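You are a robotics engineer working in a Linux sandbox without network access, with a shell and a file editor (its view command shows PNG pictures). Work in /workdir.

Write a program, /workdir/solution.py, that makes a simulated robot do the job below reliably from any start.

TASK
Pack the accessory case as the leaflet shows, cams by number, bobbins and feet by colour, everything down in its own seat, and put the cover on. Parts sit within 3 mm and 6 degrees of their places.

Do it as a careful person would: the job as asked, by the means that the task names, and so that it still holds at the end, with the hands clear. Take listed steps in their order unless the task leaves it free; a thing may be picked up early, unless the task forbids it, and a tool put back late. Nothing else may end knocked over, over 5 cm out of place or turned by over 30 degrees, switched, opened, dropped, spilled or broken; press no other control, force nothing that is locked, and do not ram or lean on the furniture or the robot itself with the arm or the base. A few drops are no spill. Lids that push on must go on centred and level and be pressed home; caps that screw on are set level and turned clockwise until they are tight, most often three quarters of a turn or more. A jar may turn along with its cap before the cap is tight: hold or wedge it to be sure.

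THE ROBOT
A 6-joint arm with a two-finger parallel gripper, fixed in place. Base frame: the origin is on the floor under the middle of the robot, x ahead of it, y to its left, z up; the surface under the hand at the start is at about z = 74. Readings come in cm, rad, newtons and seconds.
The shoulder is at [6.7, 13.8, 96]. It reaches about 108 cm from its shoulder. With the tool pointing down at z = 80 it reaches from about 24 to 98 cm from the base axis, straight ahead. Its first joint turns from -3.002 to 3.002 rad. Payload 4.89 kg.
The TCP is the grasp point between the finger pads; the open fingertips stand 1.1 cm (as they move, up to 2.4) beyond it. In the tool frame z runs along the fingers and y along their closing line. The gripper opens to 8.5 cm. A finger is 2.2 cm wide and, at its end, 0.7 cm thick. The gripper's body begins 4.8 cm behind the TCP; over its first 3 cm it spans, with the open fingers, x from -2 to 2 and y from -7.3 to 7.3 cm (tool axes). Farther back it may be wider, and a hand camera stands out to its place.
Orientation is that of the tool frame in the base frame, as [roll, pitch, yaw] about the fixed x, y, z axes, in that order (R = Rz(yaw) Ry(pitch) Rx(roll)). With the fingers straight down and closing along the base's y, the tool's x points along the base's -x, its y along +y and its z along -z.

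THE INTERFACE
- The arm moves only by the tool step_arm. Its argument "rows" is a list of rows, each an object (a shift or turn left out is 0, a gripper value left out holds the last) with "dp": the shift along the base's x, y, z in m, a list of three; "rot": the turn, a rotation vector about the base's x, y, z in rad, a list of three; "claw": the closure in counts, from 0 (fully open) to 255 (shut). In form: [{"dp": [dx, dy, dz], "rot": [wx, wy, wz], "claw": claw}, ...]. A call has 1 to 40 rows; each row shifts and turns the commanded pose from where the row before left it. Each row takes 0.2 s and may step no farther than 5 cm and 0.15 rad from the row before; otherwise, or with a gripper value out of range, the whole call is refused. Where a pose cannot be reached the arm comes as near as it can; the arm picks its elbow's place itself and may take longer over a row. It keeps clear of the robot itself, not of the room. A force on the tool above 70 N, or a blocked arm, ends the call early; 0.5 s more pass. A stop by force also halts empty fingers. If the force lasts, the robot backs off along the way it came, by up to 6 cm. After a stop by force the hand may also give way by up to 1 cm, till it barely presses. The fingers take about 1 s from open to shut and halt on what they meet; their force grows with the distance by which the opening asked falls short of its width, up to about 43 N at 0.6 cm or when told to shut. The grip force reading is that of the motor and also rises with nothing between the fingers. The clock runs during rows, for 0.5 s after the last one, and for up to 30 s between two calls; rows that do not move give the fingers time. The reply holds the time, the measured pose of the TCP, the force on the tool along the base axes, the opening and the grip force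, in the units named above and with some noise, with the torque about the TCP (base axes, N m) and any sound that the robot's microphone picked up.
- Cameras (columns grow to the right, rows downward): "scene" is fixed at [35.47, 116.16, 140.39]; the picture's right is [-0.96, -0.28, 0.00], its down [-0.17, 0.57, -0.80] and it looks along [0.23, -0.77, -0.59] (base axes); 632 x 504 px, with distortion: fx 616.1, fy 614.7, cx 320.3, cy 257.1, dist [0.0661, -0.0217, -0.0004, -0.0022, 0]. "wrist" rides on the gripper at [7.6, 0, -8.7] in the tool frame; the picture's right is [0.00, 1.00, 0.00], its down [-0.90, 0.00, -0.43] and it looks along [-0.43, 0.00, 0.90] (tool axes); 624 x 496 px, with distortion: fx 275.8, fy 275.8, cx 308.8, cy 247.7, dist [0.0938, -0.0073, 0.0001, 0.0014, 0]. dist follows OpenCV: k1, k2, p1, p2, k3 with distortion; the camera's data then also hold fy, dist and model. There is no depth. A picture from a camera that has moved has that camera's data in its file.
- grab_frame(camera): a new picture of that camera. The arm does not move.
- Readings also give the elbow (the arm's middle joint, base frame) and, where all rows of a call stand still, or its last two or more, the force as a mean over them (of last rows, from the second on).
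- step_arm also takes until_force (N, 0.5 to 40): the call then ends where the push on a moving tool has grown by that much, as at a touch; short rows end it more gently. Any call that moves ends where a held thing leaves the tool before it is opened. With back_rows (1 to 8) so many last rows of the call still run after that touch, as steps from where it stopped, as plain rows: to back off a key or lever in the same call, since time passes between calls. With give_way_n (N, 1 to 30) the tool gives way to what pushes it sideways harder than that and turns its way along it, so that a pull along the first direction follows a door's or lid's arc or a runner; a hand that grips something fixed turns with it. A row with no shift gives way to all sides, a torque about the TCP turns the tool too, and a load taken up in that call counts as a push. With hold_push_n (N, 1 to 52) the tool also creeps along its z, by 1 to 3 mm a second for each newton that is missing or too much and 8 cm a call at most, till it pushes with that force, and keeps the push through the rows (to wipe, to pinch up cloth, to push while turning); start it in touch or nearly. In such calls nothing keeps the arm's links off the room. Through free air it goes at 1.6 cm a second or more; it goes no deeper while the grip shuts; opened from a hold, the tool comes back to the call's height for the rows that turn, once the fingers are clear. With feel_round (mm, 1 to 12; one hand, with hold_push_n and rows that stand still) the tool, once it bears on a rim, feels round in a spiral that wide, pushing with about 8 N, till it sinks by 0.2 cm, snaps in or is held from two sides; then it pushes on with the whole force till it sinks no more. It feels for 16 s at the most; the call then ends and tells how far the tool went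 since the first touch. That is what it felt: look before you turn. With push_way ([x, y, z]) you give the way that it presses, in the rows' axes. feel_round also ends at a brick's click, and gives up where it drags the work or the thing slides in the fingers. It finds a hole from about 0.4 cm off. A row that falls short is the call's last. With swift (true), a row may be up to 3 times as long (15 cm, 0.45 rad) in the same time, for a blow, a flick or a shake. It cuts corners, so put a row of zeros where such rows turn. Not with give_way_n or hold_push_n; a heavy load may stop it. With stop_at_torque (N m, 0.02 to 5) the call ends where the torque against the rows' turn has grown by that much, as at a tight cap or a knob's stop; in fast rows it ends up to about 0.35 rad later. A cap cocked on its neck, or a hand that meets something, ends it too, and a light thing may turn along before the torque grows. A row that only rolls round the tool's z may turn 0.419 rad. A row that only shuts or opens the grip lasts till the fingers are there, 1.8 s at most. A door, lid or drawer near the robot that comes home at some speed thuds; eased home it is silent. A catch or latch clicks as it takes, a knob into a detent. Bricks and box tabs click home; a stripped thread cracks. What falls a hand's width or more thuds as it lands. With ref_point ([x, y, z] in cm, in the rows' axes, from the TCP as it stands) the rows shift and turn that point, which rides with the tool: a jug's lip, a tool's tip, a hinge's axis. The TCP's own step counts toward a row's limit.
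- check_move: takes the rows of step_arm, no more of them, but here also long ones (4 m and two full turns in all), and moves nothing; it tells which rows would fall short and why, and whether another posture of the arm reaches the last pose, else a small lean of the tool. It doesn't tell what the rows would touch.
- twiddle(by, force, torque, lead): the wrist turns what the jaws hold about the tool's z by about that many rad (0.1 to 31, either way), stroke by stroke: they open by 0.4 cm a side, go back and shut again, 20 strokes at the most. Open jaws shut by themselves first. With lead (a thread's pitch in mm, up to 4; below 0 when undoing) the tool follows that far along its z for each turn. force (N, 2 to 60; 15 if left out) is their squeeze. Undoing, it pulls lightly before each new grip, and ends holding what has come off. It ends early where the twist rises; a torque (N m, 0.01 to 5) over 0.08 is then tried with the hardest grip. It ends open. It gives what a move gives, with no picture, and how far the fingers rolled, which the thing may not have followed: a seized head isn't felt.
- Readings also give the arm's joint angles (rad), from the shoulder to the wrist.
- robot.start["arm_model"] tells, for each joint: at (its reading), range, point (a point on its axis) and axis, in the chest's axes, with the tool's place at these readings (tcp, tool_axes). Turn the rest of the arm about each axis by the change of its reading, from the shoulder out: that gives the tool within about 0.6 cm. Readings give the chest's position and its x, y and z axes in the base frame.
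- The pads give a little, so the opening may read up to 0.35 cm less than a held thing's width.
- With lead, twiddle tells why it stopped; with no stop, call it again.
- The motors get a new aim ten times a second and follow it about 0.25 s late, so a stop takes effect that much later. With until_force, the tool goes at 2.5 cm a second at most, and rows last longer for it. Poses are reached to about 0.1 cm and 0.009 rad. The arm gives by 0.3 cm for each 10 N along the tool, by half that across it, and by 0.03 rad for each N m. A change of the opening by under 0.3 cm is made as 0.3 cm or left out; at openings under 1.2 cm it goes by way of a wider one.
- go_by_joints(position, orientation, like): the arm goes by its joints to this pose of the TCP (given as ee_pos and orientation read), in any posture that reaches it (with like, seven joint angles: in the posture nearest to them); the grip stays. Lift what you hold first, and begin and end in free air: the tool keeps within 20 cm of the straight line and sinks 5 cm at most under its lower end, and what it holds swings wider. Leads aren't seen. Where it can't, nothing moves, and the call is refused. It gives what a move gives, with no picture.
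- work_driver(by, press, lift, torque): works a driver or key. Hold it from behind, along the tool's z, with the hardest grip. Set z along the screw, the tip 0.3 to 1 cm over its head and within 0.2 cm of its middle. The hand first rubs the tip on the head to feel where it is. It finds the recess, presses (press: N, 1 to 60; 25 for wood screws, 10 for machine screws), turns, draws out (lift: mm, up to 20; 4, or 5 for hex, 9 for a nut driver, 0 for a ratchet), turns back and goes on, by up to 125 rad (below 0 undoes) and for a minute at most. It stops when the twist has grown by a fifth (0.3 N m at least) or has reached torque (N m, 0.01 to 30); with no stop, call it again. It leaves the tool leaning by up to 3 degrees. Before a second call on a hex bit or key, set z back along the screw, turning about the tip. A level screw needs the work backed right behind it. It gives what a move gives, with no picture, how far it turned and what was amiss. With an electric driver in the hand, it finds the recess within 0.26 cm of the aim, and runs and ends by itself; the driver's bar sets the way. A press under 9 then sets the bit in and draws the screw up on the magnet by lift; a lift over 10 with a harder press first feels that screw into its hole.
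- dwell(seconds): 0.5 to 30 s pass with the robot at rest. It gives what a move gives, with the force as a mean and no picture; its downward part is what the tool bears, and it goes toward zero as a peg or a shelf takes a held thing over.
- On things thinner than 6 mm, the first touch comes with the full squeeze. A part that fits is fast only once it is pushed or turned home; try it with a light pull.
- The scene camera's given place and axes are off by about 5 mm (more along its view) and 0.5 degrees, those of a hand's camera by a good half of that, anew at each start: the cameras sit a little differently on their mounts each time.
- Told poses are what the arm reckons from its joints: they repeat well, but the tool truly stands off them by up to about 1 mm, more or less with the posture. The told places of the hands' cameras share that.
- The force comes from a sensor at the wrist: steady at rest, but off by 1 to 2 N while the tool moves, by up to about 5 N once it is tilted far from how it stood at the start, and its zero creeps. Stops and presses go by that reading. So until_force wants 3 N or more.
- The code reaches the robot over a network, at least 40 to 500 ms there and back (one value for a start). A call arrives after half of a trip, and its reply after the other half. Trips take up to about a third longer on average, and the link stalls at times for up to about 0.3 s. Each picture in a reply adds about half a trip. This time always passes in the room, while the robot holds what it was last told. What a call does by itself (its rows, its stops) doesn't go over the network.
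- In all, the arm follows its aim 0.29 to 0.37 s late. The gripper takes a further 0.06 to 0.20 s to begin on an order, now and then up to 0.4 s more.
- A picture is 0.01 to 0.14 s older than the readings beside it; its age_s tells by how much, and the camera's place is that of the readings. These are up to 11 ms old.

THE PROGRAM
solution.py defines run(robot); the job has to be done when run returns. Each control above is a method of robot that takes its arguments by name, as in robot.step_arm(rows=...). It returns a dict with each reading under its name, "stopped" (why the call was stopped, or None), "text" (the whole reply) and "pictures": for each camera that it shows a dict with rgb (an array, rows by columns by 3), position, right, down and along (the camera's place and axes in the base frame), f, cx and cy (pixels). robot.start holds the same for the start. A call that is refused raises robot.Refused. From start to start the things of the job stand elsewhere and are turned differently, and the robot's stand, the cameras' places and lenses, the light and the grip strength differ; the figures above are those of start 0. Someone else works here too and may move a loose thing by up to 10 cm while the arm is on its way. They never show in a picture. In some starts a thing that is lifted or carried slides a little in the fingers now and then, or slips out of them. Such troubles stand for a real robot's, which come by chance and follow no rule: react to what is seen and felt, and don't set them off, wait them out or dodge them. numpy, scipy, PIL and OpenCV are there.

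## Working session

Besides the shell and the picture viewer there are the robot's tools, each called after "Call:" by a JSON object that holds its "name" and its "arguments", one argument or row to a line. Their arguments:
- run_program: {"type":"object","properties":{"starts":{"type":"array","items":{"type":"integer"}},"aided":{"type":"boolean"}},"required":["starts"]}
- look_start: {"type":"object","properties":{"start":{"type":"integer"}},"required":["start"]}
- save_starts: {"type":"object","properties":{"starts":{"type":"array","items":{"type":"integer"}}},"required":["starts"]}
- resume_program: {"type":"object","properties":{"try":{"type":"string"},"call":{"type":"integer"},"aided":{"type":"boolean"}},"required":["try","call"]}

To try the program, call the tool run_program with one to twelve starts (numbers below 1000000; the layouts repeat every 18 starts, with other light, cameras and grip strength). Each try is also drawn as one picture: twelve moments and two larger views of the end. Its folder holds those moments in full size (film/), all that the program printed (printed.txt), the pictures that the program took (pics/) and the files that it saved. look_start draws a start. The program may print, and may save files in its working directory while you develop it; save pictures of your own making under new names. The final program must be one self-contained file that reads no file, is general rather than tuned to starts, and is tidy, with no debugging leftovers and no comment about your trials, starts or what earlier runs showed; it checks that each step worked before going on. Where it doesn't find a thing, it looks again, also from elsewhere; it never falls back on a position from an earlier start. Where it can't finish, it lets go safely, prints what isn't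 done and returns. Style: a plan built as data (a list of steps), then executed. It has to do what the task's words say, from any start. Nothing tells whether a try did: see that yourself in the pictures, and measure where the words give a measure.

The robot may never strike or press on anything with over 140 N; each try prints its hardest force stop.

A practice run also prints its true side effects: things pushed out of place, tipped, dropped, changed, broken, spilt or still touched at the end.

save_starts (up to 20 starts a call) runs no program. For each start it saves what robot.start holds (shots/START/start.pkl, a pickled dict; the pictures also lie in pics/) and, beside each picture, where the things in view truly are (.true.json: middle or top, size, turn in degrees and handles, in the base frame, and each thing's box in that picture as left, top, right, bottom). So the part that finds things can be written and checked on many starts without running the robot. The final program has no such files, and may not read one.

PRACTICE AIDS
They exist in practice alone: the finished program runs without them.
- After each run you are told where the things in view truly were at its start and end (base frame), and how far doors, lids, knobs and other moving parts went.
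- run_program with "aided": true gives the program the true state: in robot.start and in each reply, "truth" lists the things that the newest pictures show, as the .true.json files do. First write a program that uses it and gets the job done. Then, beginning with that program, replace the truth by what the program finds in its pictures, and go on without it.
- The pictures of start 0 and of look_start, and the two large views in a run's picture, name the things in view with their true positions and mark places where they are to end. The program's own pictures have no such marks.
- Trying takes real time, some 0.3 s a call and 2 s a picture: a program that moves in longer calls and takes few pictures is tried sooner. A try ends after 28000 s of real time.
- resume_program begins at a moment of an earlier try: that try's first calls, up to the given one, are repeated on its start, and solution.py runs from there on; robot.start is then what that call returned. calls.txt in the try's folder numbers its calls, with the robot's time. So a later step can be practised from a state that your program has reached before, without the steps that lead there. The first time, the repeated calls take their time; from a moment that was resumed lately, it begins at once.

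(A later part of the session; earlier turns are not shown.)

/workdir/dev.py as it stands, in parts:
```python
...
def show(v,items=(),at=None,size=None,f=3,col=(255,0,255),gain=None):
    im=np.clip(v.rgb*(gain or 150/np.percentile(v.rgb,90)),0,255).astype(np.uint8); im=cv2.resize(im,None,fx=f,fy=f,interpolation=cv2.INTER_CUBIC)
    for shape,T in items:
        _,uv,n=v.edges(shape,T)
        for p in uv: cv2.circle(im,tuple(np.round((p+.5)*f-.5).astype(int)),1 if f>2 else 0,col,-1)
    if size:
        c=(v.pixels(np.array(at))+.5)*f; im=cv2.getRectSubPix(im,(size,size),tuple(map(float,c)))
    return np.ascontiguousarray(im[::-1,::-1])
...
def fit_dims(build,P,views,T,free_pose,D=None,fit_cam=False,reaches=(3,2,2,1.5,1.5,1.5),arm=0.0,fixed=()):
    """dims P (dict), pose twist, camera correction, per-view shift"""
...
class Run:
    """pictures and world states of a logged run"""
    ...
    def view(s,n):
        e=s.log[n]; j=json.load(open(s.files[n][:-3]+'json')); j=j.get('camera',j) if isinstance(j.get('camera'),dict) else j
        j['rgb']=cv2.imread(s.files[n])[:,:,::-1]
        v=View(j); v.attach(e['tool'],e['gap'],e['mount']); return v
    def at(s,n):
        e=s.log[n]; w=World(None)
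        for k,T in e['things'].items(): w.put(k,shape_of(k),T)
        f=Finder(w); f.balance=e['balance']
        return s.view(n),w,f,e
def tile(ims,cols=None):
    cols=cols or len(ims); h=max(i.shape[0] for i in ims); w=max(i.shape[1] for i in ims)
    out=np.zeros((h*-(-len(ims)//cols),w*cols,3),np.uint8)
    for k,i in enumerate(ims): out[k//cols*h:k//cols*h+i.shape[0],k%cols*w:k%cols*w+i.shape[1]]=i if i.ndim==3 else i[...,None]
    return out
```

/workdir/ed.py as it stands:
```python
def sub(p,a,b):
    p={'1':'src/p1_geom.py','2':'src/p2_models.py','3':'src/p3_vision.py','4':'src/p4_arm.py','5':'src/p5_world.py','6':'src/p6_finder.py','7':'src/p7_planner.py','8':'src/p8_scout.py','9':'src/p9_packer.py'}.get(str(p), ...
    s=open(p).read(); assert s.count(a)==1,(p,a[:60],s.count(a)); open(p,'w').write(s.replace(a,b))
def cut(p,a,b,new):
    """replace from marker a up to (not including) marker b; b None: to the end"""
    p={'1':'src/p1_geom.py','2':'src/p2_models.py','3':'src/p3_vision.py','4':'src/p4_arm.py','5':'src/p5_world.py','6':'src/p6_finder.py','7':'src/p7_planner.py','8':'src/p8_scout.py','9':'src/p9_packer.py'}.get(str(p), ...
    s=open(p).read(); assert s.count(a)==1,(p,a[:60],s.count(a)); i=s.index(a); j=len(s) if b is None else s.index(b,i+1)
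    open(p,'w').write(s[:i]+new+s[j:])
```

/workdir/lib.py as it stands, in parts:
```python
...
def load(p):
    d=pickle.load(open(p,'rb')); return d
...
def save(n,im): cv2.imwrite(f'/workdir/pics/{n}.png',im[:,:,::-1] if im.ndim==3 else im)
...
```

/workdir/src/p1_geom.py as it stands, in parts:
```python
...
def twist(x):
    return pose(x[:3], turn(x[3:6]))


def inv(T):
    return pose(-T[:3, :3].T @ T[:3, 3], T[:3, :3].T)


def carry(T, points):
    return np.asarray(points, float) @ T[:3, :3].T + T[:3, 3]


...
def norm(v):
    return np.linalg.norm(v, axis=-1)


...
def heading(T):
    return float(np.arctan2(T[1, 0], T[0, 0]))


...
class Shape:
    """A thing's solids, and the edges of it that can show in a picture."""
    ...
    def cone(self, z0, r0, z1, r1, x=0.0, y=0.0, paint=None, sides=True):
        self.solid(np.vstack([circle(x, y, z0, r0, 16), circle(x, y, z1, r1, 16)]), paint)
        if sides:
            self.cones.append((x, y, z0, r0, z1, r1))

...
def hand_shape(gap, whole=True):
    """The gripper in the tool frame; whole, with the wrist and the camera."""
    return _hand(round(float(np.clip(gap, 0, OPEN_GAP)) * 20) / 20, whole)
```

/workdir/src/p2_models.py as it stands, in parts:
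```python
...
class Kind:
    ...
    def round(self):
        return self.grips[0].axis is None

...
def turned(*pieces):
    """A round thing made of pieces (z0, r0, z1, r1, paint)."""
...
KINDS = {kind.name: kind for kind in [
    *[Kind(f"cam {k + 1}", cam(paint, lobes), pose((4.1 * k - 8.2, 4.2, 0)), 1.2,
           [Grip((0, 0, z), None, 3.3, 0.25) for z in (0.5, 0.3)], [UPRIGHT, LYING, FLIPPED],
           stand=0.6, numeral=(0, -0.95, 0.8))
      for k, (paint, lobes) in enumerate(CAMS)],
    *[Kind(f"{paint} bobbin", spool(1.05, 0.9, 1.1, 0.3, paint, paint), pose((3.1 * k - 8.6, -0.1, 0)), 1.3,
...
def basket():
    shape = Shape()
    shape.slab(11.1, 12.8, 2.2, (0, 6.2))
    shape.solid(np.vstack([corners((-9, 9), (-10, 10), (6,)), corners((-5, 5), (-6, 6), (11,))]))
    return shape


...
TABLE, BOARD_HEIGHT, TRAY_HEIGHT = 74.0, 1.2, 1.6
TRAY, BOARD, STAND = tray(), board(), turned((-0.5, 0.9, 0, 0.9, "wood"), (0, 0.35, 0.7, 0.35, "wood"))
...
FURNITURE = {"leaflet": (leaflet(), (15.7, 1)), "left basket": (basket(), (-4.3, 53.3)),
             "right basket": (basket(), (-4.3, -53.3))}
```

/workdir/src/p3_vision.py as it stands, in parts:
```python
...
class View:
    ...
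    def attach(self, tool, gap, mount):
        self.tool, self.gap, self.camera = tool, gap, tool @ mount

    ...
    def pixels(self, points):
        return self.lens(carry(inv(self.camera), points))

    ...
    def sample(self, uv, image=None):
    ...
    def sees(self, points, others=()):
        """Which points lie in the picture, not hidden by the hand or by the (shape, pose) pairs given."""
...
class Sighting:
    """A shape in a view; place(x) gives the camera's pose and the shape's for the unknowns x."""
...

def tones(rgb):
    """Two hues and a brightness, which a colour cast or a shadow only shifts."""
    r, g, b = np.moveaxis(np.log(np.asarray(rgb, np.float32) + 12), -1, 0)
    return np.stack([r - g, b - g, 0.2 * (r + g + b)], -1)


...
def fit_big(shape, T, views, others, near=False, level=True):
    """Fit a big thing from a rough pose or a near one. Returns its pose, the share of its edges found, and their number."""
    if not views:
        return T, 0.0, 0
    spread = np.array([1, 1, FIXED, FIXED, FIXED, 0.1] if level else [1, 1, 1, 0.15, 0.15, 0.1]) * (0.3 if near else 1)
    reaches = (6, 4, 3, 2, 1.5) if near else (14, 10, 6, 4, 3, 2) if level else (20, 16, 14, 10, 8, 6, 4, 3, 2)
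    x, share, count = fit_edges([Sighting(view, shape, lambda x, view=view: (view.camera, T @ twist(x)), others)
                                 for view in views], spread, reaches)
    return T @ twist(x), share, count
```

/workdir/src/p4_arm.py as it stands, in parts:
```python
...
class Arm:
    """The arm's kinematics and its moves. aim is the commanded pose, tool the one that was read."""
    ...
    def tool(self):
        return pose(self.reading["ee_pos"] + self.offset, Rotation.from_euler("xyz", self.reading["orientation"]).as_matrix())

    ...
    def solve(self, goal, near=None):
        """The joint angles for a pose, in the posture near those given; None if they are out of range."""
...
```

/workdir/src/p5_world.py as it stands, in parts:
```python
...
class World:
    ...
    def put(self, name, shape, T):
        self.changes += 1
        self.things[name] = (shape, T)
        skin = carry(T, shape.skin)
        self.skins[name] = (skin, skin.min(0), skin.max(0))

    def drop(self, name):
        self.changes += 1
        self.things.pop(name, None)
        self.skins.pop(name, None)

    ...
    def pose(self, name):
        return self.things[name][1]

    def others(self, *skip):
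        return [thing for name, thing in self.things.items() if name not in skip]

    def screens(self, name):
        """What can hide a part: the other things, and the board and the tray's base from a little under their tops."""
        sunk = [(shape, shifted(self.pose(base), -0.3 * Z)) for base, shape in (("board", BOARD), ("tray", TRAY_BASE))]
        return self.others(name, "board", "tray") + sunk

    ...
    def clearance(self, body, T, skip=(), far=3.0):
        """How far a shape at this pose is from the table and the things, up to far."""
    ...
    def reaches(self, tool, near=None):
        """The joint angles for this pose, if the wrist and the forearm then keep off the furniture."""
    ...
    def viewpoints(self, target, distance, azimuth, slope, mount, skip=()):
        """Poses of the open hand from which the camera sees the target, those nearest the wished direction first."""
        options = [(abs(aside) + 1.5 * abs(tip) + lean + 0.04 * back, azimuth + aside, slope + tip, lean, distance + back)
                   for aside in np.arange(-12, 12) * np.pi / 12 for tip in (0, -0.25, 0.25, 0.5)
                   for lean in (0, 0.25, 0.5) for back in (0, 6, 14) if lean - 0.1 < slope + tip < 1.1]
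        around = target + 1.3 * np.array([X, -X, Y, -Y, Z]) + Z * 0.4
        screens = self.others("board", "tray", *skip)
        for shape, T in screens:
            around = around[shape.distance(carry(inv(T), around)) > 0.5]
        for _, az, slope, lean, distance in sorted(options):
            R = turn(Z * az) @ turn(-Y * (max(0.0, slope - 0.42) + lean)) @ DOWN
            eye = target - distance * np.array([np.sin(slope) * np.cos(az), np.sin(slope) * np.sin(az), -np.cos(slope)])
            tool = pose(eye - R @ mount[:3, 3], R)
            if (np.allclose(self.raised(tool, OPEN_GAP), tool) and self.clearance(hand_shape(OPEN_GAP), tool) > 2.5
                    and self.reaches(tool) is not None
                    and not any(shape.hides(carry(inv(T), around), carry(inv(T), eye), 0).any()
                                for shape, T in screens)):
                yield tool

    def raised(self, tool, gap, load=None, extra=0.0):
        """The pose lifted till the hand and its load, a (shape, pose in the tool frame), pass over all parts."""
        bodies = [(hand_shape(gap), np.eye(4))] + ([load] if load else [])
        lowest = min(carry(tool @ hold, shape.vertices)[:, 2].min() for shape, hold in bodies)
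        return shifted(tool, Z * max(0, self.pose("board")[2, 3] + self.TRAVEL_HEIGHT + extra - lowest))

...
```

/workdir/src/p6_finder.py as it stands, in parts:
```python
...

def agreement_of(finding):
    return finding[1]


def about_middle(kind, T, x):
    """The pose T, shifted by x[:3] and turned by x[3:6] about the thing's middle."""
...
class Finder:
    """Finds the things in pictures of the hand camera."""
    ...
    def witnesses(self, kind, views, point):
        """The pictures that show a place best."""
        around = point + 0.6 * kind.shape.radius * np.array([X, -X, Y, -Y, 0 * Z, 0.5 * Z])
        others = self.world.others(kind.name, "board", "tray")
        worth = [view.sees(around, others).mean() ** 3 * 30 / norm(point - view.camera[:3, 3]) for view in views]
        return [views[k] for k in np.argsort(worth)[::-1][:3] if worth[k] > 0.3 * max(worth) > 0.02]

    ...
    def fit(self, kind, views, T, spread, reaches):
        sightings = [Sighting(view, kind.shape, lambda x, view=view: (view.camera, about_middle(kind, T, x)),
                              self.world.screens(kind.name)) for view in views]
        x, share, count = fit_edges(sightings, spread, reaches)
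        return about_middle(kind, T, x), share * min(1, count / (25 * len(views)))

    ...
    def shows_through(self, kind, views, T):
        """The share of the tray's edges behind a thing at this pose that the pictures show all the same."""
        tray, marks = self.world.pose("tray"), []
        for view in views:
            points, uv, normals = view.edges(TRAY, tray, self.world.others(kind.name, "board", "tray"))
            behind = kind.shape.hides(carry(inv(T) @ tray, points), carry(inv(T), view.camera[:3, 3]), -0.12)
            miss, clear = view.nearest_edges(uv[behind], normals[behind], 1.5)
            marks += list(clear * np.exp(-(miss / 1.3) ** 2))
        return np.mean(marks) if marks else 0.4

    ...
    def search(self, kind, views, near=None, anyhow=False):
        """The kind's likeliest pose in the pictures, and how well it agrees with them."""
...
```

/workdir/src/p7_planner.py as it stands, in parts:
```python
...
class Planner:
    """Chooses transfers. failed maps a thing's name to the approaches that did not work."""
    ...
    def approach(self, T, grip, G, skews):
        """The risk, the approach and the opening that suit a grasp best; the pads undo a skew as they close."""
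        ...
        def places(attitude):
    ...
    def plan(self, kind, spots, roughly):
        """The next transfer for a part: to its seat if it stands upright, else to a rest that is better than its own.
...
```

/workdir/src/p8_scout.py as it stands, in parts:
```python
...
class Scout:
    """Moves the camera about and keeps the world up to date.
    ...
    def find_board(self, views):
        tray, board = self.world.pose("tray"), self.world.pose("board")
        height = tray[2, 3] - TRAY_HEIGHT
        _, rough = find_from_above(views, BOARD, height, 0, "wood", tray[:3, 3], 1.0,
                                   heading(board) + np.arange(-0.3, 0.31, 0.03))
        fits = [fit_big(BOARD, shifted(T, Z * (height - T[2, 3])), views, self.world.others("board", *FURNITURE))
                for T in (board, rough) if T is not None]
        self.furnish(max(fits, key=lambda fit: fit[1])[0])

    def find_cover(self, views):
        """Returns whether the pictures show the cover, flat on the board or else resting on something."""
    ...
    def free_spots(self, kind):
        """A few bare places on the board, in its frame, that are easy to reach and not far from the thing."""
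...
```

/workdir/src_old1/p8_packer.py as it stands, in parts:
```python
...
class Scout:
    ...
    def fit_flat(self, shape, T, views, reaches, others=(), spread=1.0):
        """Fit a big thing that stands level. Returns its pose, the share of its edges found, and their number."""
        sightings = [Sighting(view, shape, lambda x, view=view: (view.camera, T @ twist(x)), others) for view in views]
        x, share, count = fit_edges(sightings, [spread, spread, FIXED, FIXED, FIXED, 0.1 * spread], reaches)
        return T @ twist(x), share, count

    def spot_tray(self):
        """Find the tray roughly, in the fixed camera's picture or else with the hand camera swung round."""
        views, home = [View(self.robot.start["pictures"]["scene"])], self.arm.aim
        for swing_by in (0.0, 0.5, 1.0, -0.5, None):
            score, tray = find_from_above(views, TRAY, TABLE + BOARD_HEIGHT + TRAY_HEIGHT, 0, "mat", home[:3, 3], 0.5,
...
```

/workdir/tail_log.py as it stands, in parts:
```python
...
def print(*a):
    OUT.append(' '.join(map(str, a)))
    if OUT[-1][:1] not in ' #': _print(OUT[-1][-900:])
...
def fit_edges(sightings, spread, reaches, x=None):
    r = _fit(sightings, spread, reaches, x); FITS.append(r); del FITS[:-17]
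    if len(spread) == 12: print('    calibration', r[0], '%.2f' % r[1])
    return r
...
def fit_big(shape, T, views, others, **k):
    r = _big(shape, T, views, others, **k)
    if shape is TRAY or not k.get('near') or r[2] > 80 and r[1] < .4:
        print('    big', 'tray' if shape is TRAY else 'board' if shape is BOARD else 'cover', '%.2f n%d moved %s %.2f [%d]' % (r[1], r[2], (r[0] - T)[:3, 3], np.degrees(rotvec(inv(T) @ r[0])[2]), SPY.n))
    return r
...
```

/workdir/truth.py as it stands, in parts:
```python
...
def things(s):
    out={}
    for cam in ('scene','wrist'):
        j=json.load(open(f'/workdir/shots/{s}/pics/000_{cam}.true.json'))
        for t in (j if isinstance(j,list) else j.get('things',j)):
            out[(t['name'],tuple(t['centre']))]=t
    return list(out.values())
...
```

```bash
cd /workdir; export OMP_NUM_THREADS=1 OPENBLAS_NUM_THREADS=1; awk '$2>=529 && $2<=546' runs/026_start183/steps.txt | cut -c1-200; grep -n "met something" -B4 runs/026_start183/trace.txt | cut -c1-170 | head -40; cat > t_x.py <<'EOF'
exec(open('/workdir/t_plan.py').read().split("if __name__")[0])
r=Run('026_start183'); v,w,f,e=r.at(531)
lib.save('x',tile([show(v,[(KINDS['white foot'].shape,w.pose('white foot'))],f=1),show(r.view(528),[],f=1)]))
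print({k:T[:3,3].round(1) for k,T in w.things.items() if norm((T-w.pose('white foot'))[:2,3])<14})
EOF
python t_x.py
```

```text
      call 529 1 {} t1339 [83.75 -3.   87.58] F [ 0.1  0.6 -0.1] M [-0.09  0.03 -0.01] gap 2.17 0.0 None 
      call 530 29 {} t1346 [85.83 -2.27 84.15] F [-0.5  0.2  0.2] M [-0.05 -0.07 -0.01] gap 2.2 0.0 None 
      call 532 2 {} t1348 [85.9  -2.49 84.18] F [-0.5  0.6 -0.5] M [-0.09 -0.05 -0.01] gap 2.2 0.0 None 
      call 533 17 {'until_force': 6} t1353 [85.93 -2.49 78.33] F [-1.1  0.2  0.4] M [-0.06 -0.02  0.01] gap 2.17 0.1 stopped in row 17: the force on the tool changed by as much as was asked; the comma
      call 534 5 {} t1355 [85.91 -2.48 84.17] F [-0.6  0.3 -1. ] M [-0.04 -0.07 -0.03] gap 2.2 0.1 None 
      call 535 10 {} t1358 [83.28  0.47 87.19] F [ 0.1  0.1 -0.6] M [-0.02  0.    0.01] gap 2.2 0.0 None 
      call 536 1 {} t1360 [83.28  0.46 87.19] F [-0.2 -0.1 -0.8] M [ 0.   -0.03  0.01] gap 8.5 0.1 None 
      call 538 22 {} t1366 [83.87 -3.22 87.18] F [-0.3  0.5 -0.8] M [-0.07 -0.04  0.  ] gap 8.5 0.1 None 
      call 540 1 {} t1370 [83.87 -3.21 87.18] F [ 0.3  0.3 -0.7] M [-0.03  0.05  0.  ] gap 2.17 0.0 None 
      call 541 12 {} t1374 [85.97 -2.3  84.15] F [-0.3  0.2  0.1] M [-0.04 -0.03 -0.01] gap 2.17 0.0 None 
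      call 543 2 {} t1376 [85.97 -2.3  84.16] F [-0.8  0.5  0. ] M [-0.08 -0.09 -0.02] gap 2.17 0.2 None 
      call 544 17 {'until_force': 6} t1380 [85.91 -2.29 78.36] F [-0.6  0.6  0.3] M [-0.07  0.   -0.01] gap 2.17 0.3 stopped in row 17: the force on the tool changed by as much as was asked; the comma
      call 545 5 {} t1382 [85.92 -2.26 84.18] F [-0.3  0.8 -0.8] M [-0.1  -0.01 -0.03] gap 2.17 0.2 None 
      call 546 29 {} t1389 [83.21  0.68 87.13] F [ 0.4 -0.2 -0.8] M [0.02 0.06 0.01] gap 2.17 0.0 None 
57-    inspect cam 2 [84.94 -1.03 75.78] 0.97 [84.94 -1.04 75.66] yaw -88.0 tilt 0 TRUE [84.9, -1.0, 75.6] y-88 t0 [76 0.8s]
58-    plan cam 2 onto tray open 4.70 w 3.3 grip [0.   0.   2.04] lean 0/0 skew 0 [76 0.3s]
59-    track cam 2 0.88 moved [ 0.02 -0.01] 0.4 [79 0.0s]
60-    feel stop 0.48 short, F [-0.6 -0.2  0.7] M [ 0.   -0.02  0.  ] [81 0.0s]
61:cam 2: the hand met something on its way down
--
192-# pack grey foot t690 [291]
193-    plan grey foot onto tray open 1.90 w 0.9 grip [0.   0.   1.58] lean 15/15 skew 0 [291 0.1s]
194-    track grey foot 0.76 moved [0.02 0.  ] -1.0 [294 0.0s]
195-    feel stop 1.12 short, F [0.2 0.6 0.2] M [-0.07  0.05 -0.02] [296 0.0s]
196:grey foot: the hand met something on its way down
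--
198-    inspect grey foot [71.49 53.84 76.46] 0.74 [71.46 53.82 76.46] yaw -36.3 tilt 0 TRUE [71.4, 53.9, 76.4] y-36 t0 [302 1.0s]
199-    plan grey foot onto tray open 2.20 w 0.8 grip [0.   0.   2.08] lean 0/0 skew 0 [302 0.1s]
200-    track grey foot 0.75 moved [-0.04  0.03] 0.1 [305 0.0s]
201-    feel stop 0.58 short, F [-0.2 -0.1  0.7] M [0.01 0.07 0.03] [307 0.0s]
202:grey foot: the hand met something on its way down
--
302-    inspect white foot [84.94 -1.03 76.3 ] 0.86 [84.98 -1.07 75.89] yaw 91.8 tilt 99 TRUE [85.0, -1.0, 75.8] y91 t99 [528 0.9s]
303-    plan white foot onto board open 2.20 w 0.8 grip [0.3  0.   2.23] lean 9/0 skew 0 [528 0.4s]
304-    track white foot 0.82 moved [ 0.   -0.02] 0.1 [531 0.0s]
305-    feel stop 0.38 short, F [-1.1  0.2  0.4] M [-0.06 -0.02  0.01] [533 0.0s]
306:white foot: the hand met something on its way down
--
308-    inspect white foot [84.97 -1.08 75.89] 0.85 [84.95 -1.07 75.89] yaw 92.4 tilt 99 TRUE [85.0, -1.0, 75.8] y91 t99 [539 0.9s]
309-    plan white foot onto board open 2.20 w 0.8 grip [-0.3   0.    2.23] lean 9/0 skew 0 [539 0.4s]
310-    track white foot 0.78 moved [0.03 0.07] 0.1 [542 0.0s]
311-    feel stop 0.41 short, F [-0.6  0.6  0.3] M [-0.07  0.   -0.01] [544 0.0s]
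312:white foot: the hand met something on its way downTraceback (most recent call last):
  File "/workdir/t_x.py", line 4, in <module>
    print({k:T[:3,3].round(1) for k,T in w.things.items() if norm((T-w.pose('white foot'))[:2,3])<14})
                                                                   ~^~~~~~~~~~~~~~~~~~~~~
ValueError: setting an array element with a sequence. The requested array has an inhomogeneous shape after 1 dimensions. The detected shape was (2,) + inhomogeneous part.
```

View /workdir/pics/x.png

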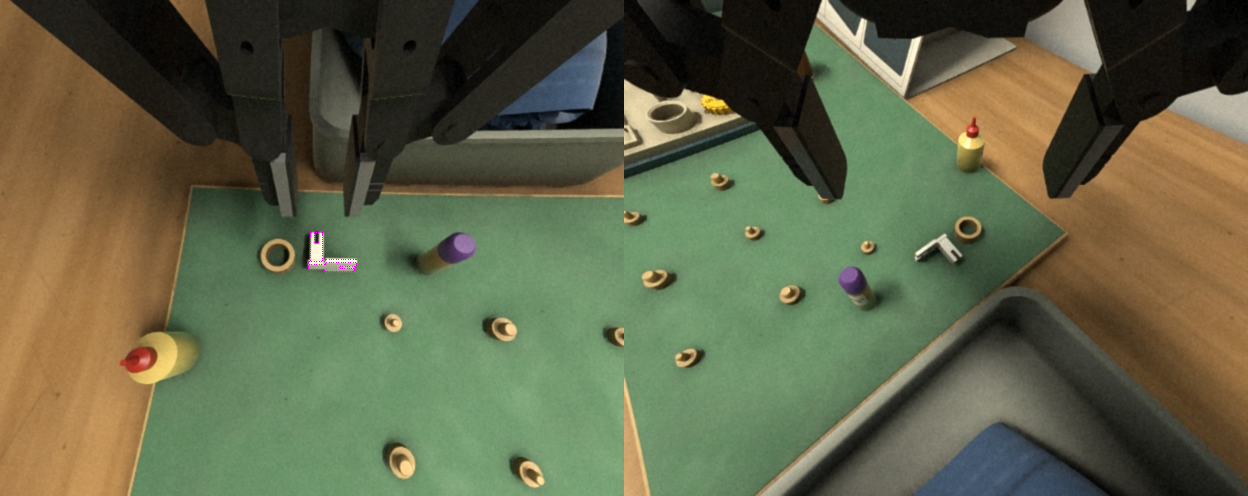

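```bash
cd /workdir; export OMP_NUM_THREADS=1 OPENBLAS_NUM_THREADS=1; cat > t_x.py <<'EOF'
exec(open('/workdir/dev.py').read())
def plan_of(r,ns,B,cell=.1):
    xs=np.arange(20,-22,-cell); ys=np.arange(44,-44,-cell)
    g=carry(B,np.stack(np.broadcast_arrays(xs[:,None],ys,0.0),-1)); tot=np.zeros(g.shape); cnt=np.zeros(g.shape[:2])
    for n in ns:
        v=r.view(n); seen=v.sees(g.reshape(-1,3)).reshape(cnt.shape); wt=seen*(norm(g-v.camera[:3,3])/30)**-20
        tot+=wt[...,None]*v.sample(v.pixels(g)); cnt+=wt
    im=tot/(cnt[...,None]+1e-30); return np.clip(im*170/np.percentile(im,90),0,255).astype(np.uint8)
ims=[]
for name in sys.argv[1:]:
    r=Run(name); ns=list(r.log); B=r.log[ns[12]]['things']['board']; ims.append(plan_of(r,ns[:6],B))
lib.save('x',tile(ims,2))
EOF
python t_x.py 026_start183 026_start180 026_start186 026_start188 026_start182 026_start191
```

```text
(no output)
```

View /workdir/pics/x.png

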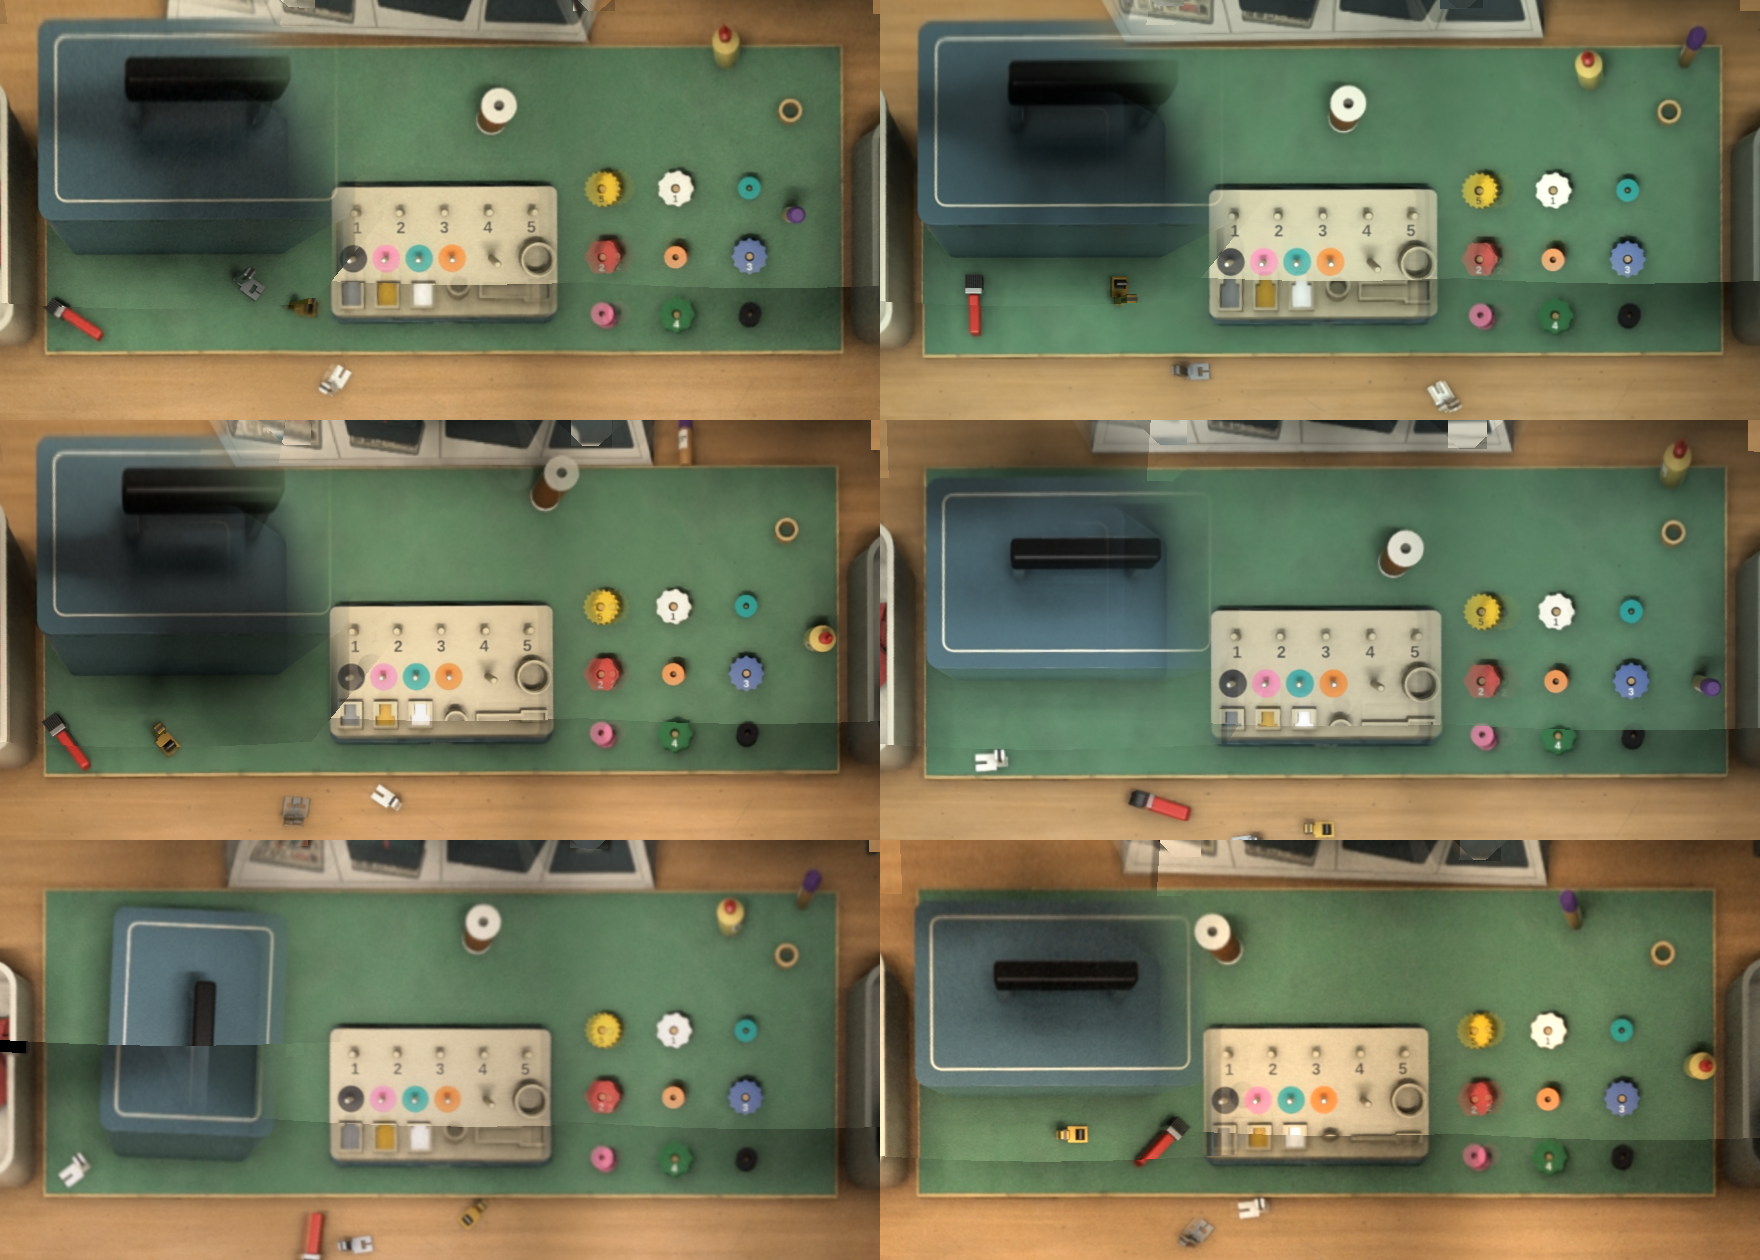

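```bash
cd /workdir; export OMP_NUM_THREADS=1 OPENBLAS_NUM_THREADS=1; sed -n 192,215p runs/026_start183/trace.txt | cut -c1-170; awk '$2>=292 && $2<=318' runs/026_start183/steps.txt | cut -c1-170;  cat > t_x.py <<'EOF'
exec(open('/workdir/dev.py').read())
r=Run('026_start183'); ims=[]
def ring(P):
    s=Shape('wood'); s.cone(0,P['r'],P['h'],P['r'])
    for z,q in ((0,P['r']),(P['h'],P['r']),(P['h'],P['i'])): s.ring(0,0,z,q)
    return s
B=r.log[531]['things']['board']; vs=[r.view(n) for n in (526,528,531,537,539,542) if n in r.log]
P,T,_,_=fit_dims(ring,dict(r=1.15,h=1.,i=.85),vs,B@pose((8.8,-34.6,0)),[1,1,0,0,0,0],reaches=(8,6,4,3,2,2,1.5)); print(P,carry(inv(B),T[:3,3]))
ims=[show(v,[(ring(P),T)],at=T[:3,3],size=248,f=4) for v in vs[:5]]
im2=[]
for n in (294,305):
    v,w,f,e=r.at(n); im2.append(show(v,[w.things[k] for k in ('cover','grey foot','brass foot')],f=1))
    for dz in (0,): print(n,e['tool'][:3,3],np.degrees(heading(e['tool'])),carry(inv(w.pose('cover')),w.pose('grey foot')[:3,3]))
lib.save('x',tile([tile(ims),tile(im2)],1))
EOF
python t_x.py
```

```text
# pack grey foot t690 [291]
    plan grey foot onto tray open 1.90 w 0.9 grip [0.   0.   1.58] lean 15/15 skew 0 [291 0.1s]
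    track grey foot 0.76 moved [0.02 0.  ] -1.0 [294 0.0s]
    feel stop 1.12 short, F [0.2 0.6 0.2] M [-0.07  0.05 -0.02] [296 0.0s]
grey foot: the hand met something on its way down
    search grey foot 0.66 [71.46 53.82 76.46] yaw -36.3 tilt 0  [302 0.8s]
    inspect grey foot [71.49 53.84 76.46] 0.74 [71.46 53.82 76.46] yaw -36.3 tilt 0 TRUE [71.4, 53.9, 76.4] y-36 t0 [302 1.0s]
    plan grey foot onto tray open 2.20 w 0.8 grip [0.   0.   2.08] lean 0/0 skew 0 [302 0.1s]
    track grey foot 0.75 moved [-0.04  0.03] 0.1 [305 0.0s]
    feel stop 0.58 short, F [-0.2 -0.1  0.7] M [0.01 0.07 0.03] [307 0.0s]
grey foot: the hand met something on its way down
    search grey foot 0.00   [313 0.3s]
    search grey foot 0.00  anyhow [313 0.6s]
    inspect grey foot [71.41 53.85 76.46] False TRUE [70.6, 59.8, 76.4] y-31 t0 [313 1.1s]
    search grey foot 0.70 [70.71 59.8  76.46] yaw -30.8 tilt 0  [321 0.8s]
    inspect grey foot [70.73 59.81 76.46] 0.79 [70.71 59.8  76.46] yaw -30.8 tilt 0 TRUE [70.6, 59.8, 76.4] y-31 t0 [321 0.9s]
    plan grey foot onto board ROUGH open 2.21 w 0.8 grip [-0.    0.    1.38] lean 0/0 skew 0 [321 0.7s]
    fingers asked 0.60 gap 0.88 force 19 F [0.1 0.8 2.1] [329 0.0s]
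    feel stop 0.39 short, F [0.1 0.3 0.5] M [ 0.   -0.01  0.03] [332 0.0s]
    search grey foot 0.69 [71.29 64.84 76.46] yaw 104.6 tilt 0  [340 0.8s]
    inspect grey foot [71.06 64.99 76.46] 0.77 [71.29 64.84 76.46] yaw 104.6 tilt 0 TRUE [71.2, 64.9, 76.4] y105 t0 [340 1.0s]
    plan grey foot onto tray open 2.30 w 0.9 grip [0.   0.   1.58] lean 15/15 skew 0 [340 0.1s]
    big cover 0.25 n222 moved [-0.09  0.08 -0.  ] -0.74 [343]
    track grey foot 0.76 moved [-0.06 -0.03] 0.2 [343 0.0s]
      call 292 1 {} t692 [74.46 33.2  83.98] F [-0.1 -0.2 -0.8] M [ 0.03  0.   -0.02] gap 1.89 0.0 None 
      call 293 18 {} t697 [71.69 54.35 84.21] F [-0.2  0.2  0.8] M [-0.04  0.01 -0.03] gap 1.89 0.0 None 
      call 295 2 {} t699 [71.77 54.27 84.23] F [-0.1  0.4  0. ] M [-0.04 -0.01 -0.02] gap 1.93 0.1 None 
      call 296 16 {'until_force': 6} t702 [71.74 54.26 79.68] F [0.2 0.6 0.2] M [-0.07  0.05 -0.02] gap 1.89 0.1 stopped in row 12: the force on the tool changed by as mu
      call 297 5 {} t704 [71.72 54.33 84.27] F [ 0.1  0.2 -0.6] M [ 0.    0.02 -0.04] gap 1.93 0.0 None 
      call 298 17 {} t709 [68.99 54.18 87.8 ] F [ 0.4 -0.2 -0.9] M [ 0.04  0.03 -0.01] gap 1.93 0.0 None 
      call 299 1 {} t711 [69.   54.17 87.8 ] F [-0.2  0.  -0.8] M [ 0.   -0.03 -0.01] gap 8.47 0.1 None 
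      call 301 22 {} t717 [71.84 51.64 87.83] F [-0.1  0.2  0.1] M [-0.04 -0.03  0.  ] gap 8.47 0.0 None 
      call 303 1 {} t721 [71.83 51.63 87.82] F [-0.5  0.4 -0.3] M [-0.05 -0.08 -0.01] gap 2.2 0.0 None 
      call 304 13 {} t725 [71.99 54.65 84.1 ] F [ 0.4 -0.4 -0.3] M [0.06 0.04 0.01] gap 2.2 0.1 None 
      call 306 2 {} t727 [72.   54.65 84.11] F [ 0.3 -0.6 -0.1] M [0.09 0.03 0.02] gap 2.2 0.1 None 
      call 307 14 {'until_force': 6} t730 [71.9  54.66 79.73] F [-0.2 -0.1  0.7] M [0.01 0.07 0.03] gap 2.2 0.1 stopped in row 14: the force on the tool changed by as muc
      call 308 4 {} t732 [71.89 54.64 84.04] F [ 0.5  0.4 -0.9] M [-0.05  0.07  0.  ] gap 2.2 0.0 None 
      call 309 31 {} t740 [69.03 54.1  87.8 ] F [ 0.6 -0.1 -0.6] M [0.02 0.07 0.  ] gap 2.2 0.1 None 
      call 310 1 {} t742 [69.03 54.09 87.8 ] F [ 0.5  0.2 -1.1] M [-0.02  0.06  0.  ] gap 8.5 0.0 None 
      call 312 22 {} t748 [71.88 51.67 87.79] F [-0.5  0.2 -0.6] M [-0.03 -0.07 -0.01] gap 8.5 0.1 None 
      call 314 7 {} t751 [71.94 50.59 97.97] F [-0.3  0.5 -0.9] M [-0.09 -0.04  0.  ] gap 8.5 0.0 None 
      call 316 23 {} t758 [68.01 54.78 97.96] F [ 0.1  0.4 -0.5] M [-0.04 -0.01  0.  ] gap 8.5 0.1 None 
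      call 318 7 {} t764 [68.43 59.96 87.73] F [ 0.2  0.1 -0.6] M [0.01 0.01 0.01] gap 8.5 0.1 None 
n 665 med 0.54 share 0.656
{'r': 0.934, 'h': 1.004, 'i': 0.935} [  8.78 -34.51   0.  ]
294 [71.77 54.33 84.23] -125.75420488020004 [-6.7  11.52 -0.  ]
305 [72.1  54.73 84.08] -36.22961616297535 [-6.71 11.52 -0.  ]
```

View /workdir/pics/x.png

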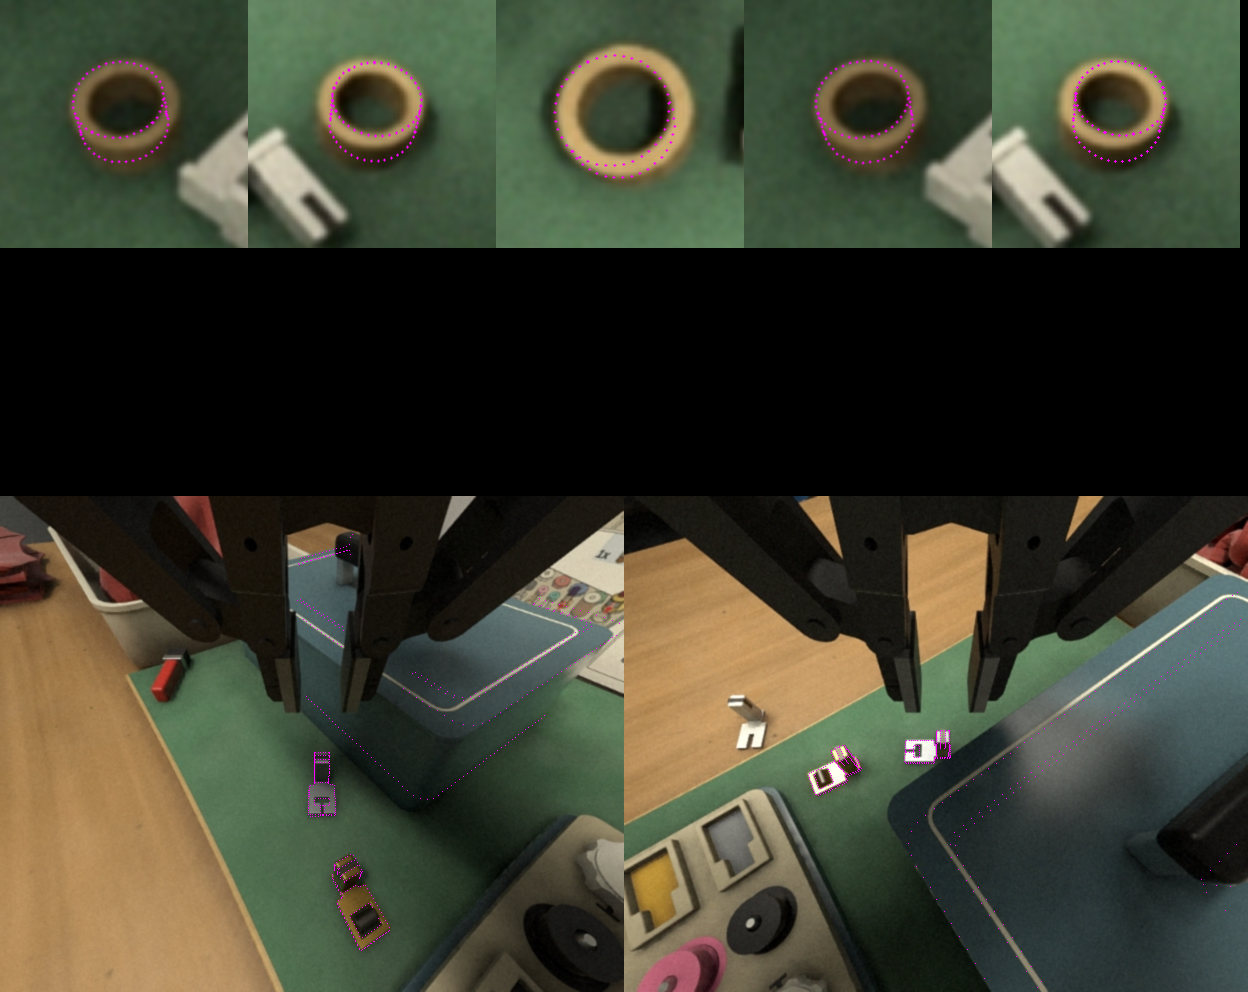

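```bash
cd /workdir; export OMP_NUM_THREADS=1 OPENBLAS_NUM_THREADS=1; cat > t_x.py <<'EOF'
exec(open('/workdir/dev.py').read())
for d in sorted(glob.glob('runs/026*')):
    r=Run(os.path.basename(d)); ns=list(r.log); e=r.log[ns[12]]; T=e['things']['cover']
    tr=[t for n in ns[:12] for t in r.log[n]['truth'] if t['name']=='accessory case cover'][:1]
    ty=[t for n in ns[:12] for t in r.log[n]['truth'] if t['name']=='accessory case base'][:1]
    v,w,f,e=r.at(ns[12]); vs=[]
    for n in ns[:11]:
        v=r.view(n); v.attach(v.tool,v.gap,e['mount']); vs.append(v)
    S=KINDS['cover'].shape; screens=[w.things[n] for n in FURNITURE]
    T2,share,count=fit_big(S,T,vs,screens,near=True)
    print(d[9:],T[:3,3],'%.1f'%np.degrees(heading(T)),tr and (tr[0]['centre'],tr[0]['yaw']),'tray err',ty and e['things']['tray'][:2,3]-ty[0]['centre'][:2],'refit',T2[:3,3],'%.2f %d'%(share,count))
EOF
python t_x.py; grep -h "big cover\|find_cover" runs/026_start183/trace.txt | head -20
```

```text
start180 [71.7  65.4  75.33] 89.8 [] tray err [] refit [71.71 65.4  75.33] 0.78 2573
start181 [81.61 45.49 75.32] 89.9 [] tray err [] refit [81.61 45.49 75.32] 0.76 2328
start182 [64.34 54.55 75.32] 177.8 [] tray err [] refit [64.34 54.55 75.32] 0.71 2065
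start183 [83.02 60.47 75.26] 89.6 [] tray err [] refit [83.03 60.46 75.26] 0.51 2468
start184 [71.5  60.5  75.17] 89.9 [] tray err [] refit [71.5  60.5  75.17] 0.79 2278
start185 [71.53 65.55 75.26] 90.0 [] tray err [] refit [71.53 65.55 75.26] 0.72 2575
start186 [81.66 60.5  75.29] 89.8 [] tray err [] refit [81.66 60.5  75.29] 0.78 2382
start187 [76.66 60.45 75.27] 89.8 [] tray err [] refit [76.66 60.45 75.27] 0.77 2284
start188 [66.51 65.57 75.26] 90.1 [] tray err [] refit [66.51 65.56 75.26] 0.74 2567
start189 [76.45 55.68 75.26] 90.0 [] tray err [] refit [76.45 55.68 75.26] 0.77 2479
start190 [81.5  55.51 75.23] 89.8 [] tray err [] refit [81.5  55.51 75.23] 0.77 2396
start191 [81.5  50.63 75.29] 90.0 [] tray err [] refit [81.49 50.63 75.29] 0.78 2290
    big cover 0.45 n1572 moved [-0.54  0.64  0.  ] -1.51 [12]
    big cover 0.45 n1468 moved [-1.49  0.74 -0.29] 0.39 [12]
    big cover 0.33 n544 moved [ 1.42 -0.5  -0.08] 11.52 [12]
    find_cover [83.2  60.28 79.9 ] yaw 90.2 tilt 0 [12 3.1s]
    big cover 0.50 n2470 moved [-0.48  0.49  0.  ] -2.03 [22]
    big cover 0.48 n2434 moved [-1.22  0.68 -0.53] 0.44 [22]
    big cover 0.28 n601 moved [ 1.22 -0.39  0.18] 8.17 [22]
    find_cover [83.02 60.47 79.96] yaw 89.6 tilt 0 [22 4.0s]
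    big cover 0.25 n222 moved [-0.09  0.08 -0.  ] -0.74 [343]
    big cover 0.52 n1590 moved [-0.27  0.47  0.  ] -3.93 [373]
    big cover 0.89 n1596 moved [-0.03  1.01 -1.49] -4.04 [373]
    find_cover [82.48 60.5  79.96] yaw 87.6 tilt 0 [373 2.1s]
```

```bash
cd /workdir; export OMP_NUM_THREADS=1 OPENBLAS_NUM_THREADS=1; grep -h "calibration\|big board" runs/026*/trace.txt | cut -c1-150 | awk '/calib/{printf "cal %s ", $NF} /board/{printf "b %s ", $3} END{print ""}'; cat > e1.py <<'EOF'
from ed import *
sub(2,'''             "right basket": (basket(), (-4.3, -53.3))}''','''             "right basket": (basket(), (-4.3, -53.3)),
             "wooden ring": (turned((BOARD_HEIGHT, 1.15, BOARD_HEIGHT + 1.0, 1.15, "wood")), (8.75, -34.55))}''')
cut(3,'''    x, share, count = fit_edges([Sighting(view, shape, lambda''',None,'''    sightings = [Sighting(view, shape, lambda x, view=view: (view.camera, T @ twist(x)), others) for view in views]
    fits = []
    for shift in (0 * X,) if near or not level else (0 * X, X, -X, Y, -Y):
        if all(share < 0.65 for _, share, _ in fits):
            fits.append(fit_edges(sightings, spread, reaches, np.r_[1.5 * shift, 0, 0, 0]))
    x, share, count = max(fits, key=agreement_of)
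    return T @ twist(x), share, count
''')
sub(6,'''def agreement_of(finding):
    return finding[1]


''','')
sub(3,'''def tones(rgb):''','''def agreement_of(fit):
    return fit[1]


def tones(rgb):''')
sub(8,'''max(fits, key=lambda fit: fit[1])[0]''','''max(fits, key=agreement_of)[0]''')
sub(5,'''    def screens(self, name):''','''    def standing(self, *skip):
        """The things on the floor that can hide a part; a stand cannot, since its pin goes through the part."""
        return [(shape, T) for shape, T in self.others("board", "tray", *skip) if shape is not STAND]

    def screens(self, name):''')
sub(5,'''self.others(name, "board", "tray") + sunk''','''self.standing(name) + sunk''')
sub(5,'''screens = self.others("board", "tray", *skip)''','''screens = self.standing(*skip)''')
sub(6,'''others = self.world.others(kind.name, "board", "tray")''','''others = self.world.standing(kind.name)''')
sub(6,'''self.world.others(kind.name, "board", "tray"))''','''self.world.standing(kind.name))''')
EOF
python e1.py; cat > t_x.py <<'EOF'
exec(open('/workdir/t_plan.py').read().split("if __name__")[0])
r=Run('026_start191'); v,w,f,e=r.at(98); ns=[n for n in r.log if n<=98][-2:]
T,sc=f.search(KINDS['cam 4'],[r.view(n) for n in ns],np.array([68.03,.63,76.29])); print(T[:3,3],sc)
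r=Run('026_start183'); ns=list(r.log); v,w,f,e=r.at(ns[12]); vs=[]
for n in ns[:11]:
    v=r.view(n); v.attach(v.tool,v.gap,e['mount']); vs.append(v)
s=Scout.__new__(Scout); s.world,s.finder,s.doubts=w,f,{}; w.drop('cover'); s.find_cover(vs[:6]); print(w.pose('cover')[:3,3])
n=[n for n in r.log if n>636][0]; v,w,f,e=r.at(n)
w.arm=Arm(types.SimpleNamespace(start=pickle.load(open('shots/3/start.pkl','rb')))); s.world,s.finder,s.overview,s.load=w,f,vs,None
k=KINDS['white foot']; T=w.pose(k.name); print(T); sp=s.free_spots(k); print([carry(w.pose('board'),p) for p in sp]); p=Planner(w)
_t=p.transfer
def transfer(kind,options,places,onto,skews):
    options=sorted(options,key=lambda o:o[0]); print(len(options),[round(o[0],2) for o in options[::20]][:20])
    for cost,grip,G,att in [o for o in options if o[0]<4][::3][:14]:
        risk,ap,op=p.approach(T,grip,G,skews); tool=T@G
        print('%.2f'%cost,'z',tool[:3,2],'risk',risk,'clear %.2f'%w.clearance(hand_shape(grip.width+1),tool),'reach',w.reaches(tool) is not None,w.arm.solve(tool) is not None,w.reaches(w.raised(tool,2)) is not None,w.reaches(w.raised(tool,0,(k.shape,inv(G)),3)) is not None, 'ends',sum(p.risk(end@G,1.35,(k.shape,inv(G)),(k.name,))<9 for _,end in places(att)))
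    return _t(kind,options,places,onto,skews)
p.transfer=transfer; p.plan(k,sp,False)
EOF
python t_x.py
```

```text
b 0.52 b 0.52 cal 0.82 b 0.70 b 0.70 b 0.57 b 0.55 cal 0.73 b 0.70 b 0.70 b 0.56 b 0.56 cal 0.70 b 0.63 b 0.63 b 0.56 b 0.56 cal 0.79 b 0.79 b 0.41 b 0.23 b 0.46 cal 0.75 b 0.72 b 0.72 b 0.53 b 0.54 cal 0.71 b 0.56 b 0.68 b 0.72 b 0.72 cal 0.82 b 0.67 b 0.55 b 0.67 b 0.67 cal 0.80 b 0.64 b 0.64 b 0.52 b 0.52 cal 0.83 b 0.70 b 0.70 b 0.66 b 0.71 cal 0.80 b 0.69 b 0.69 b 0.50 b 0.48 cal 0.74 b 0.68 b 0.64 b 0.64 b 0.56 cal 0.76 b 0.74 b 0.74 
[67.97  0.58 75.89] 0.6444373205686087Traceback (most recent call last):
  File "/workdir/t_x.py", line 7, in <module>
    s=Scout.__new__(Scout); s.world,s.finder,s.doubts=w,f,{}; w.drop('cover'); s.find_cover(vs[:6]); print(w.pose('cover')[:3,3])
                                                                               ~~~~~~~~~~~~^^^^^^^^
  File "/workdir/src/p8_scout.py", line 95, in find_cover
    screens = [self.world.things[name] for name in FURNITURE]
               ~~~~~~~~~~~~~~~~~^^^^^^
KeyError: 'wooden ring'
```

```bash
cd /workdir; export OMP_NUM_THREADS=1 OPENBLAS_NUM_THREADS=1; python - <<'EOF'
from ed import *
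sub('dev.py',"        f=Finder(w); f.balance=e['balance']","        for k,(shape,at) in FURNITURE.items():\n            if 'board' in w.things: w.put(k,shape,w.pose('board')@pose((*at,-BOARD_HEIGHT)))\n        f=Finder(w); f.balance=e['balance']")
EOF
python t_x.py
```

```text
[67.97  0.58 75.89] 0.6444373205686087
[81.64 60.45 75.26]
[[ 0.16  0.02 -0.99 85.76]
 [ 0.   -1.   -0.02 -0.95]
 [-0.99  0.   -0.16 76.09]
 [ 0.    0.    0.    1.  ]]
[array([86.95,  4.96, 75.26]), array([86.97, 14.96, 75.26]), array([87.01, 36.96, 75.26]), array([69.04, 57.  , 75.26])]
164 [np.float64(2.01), np.float64(2.31), np.float64(6.58), np.float64(6.97), np.float64(7.27), np.float64(7.56), np.float64(7.94), np.float64(9.03), np.float64(10.29)]
2.01 z [ 0.81  0.02 -0.58] risk inf clear -0.91 reach False True True True ends 68
2.03 z [ 0.63  0.02 -0.77] risk inf clear -0.26 reach True True True True ends 38
2.06 z [ 0.81  0.02 -0.58] risk inf clear -0.84 reach False True True True ends 65
2.07 z [ 0.63  0.02 -0.77] risk inf clear -0.33 reach True True True True ends 47
2.11 z [ 0.81  0.02 -0.58] risk inf clear -0.84 reach False True True True ends 56
2.25 z [ 0.41  0.01 -0.91] risk inf clear -0.30 reach True True True True ends 15
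2.30 z [ 0.63  0.02 -0.77] risk inf clear -0.33 reach True True True True ends 8
2.31 z [ 0.41  0.01 -0.91] risk inf clear -0.30 reach True True True True ends 29
2.35 z [ 0.63  0.02 -0.77] risk inf clear -0.33 reach True True True True ends 29
2.45 z [ 0.41  0.01 -0.91] risk inf clear -0.12 reach True True True True ends 23
2.70 z [ 0.81  0.02 -0.58] risk inf clear -0.91 reach False True True True ends 7
2.75 z [ 0.81  0.02 -0.58] risk inf clear -0.84 reach False True True True ends 29
```

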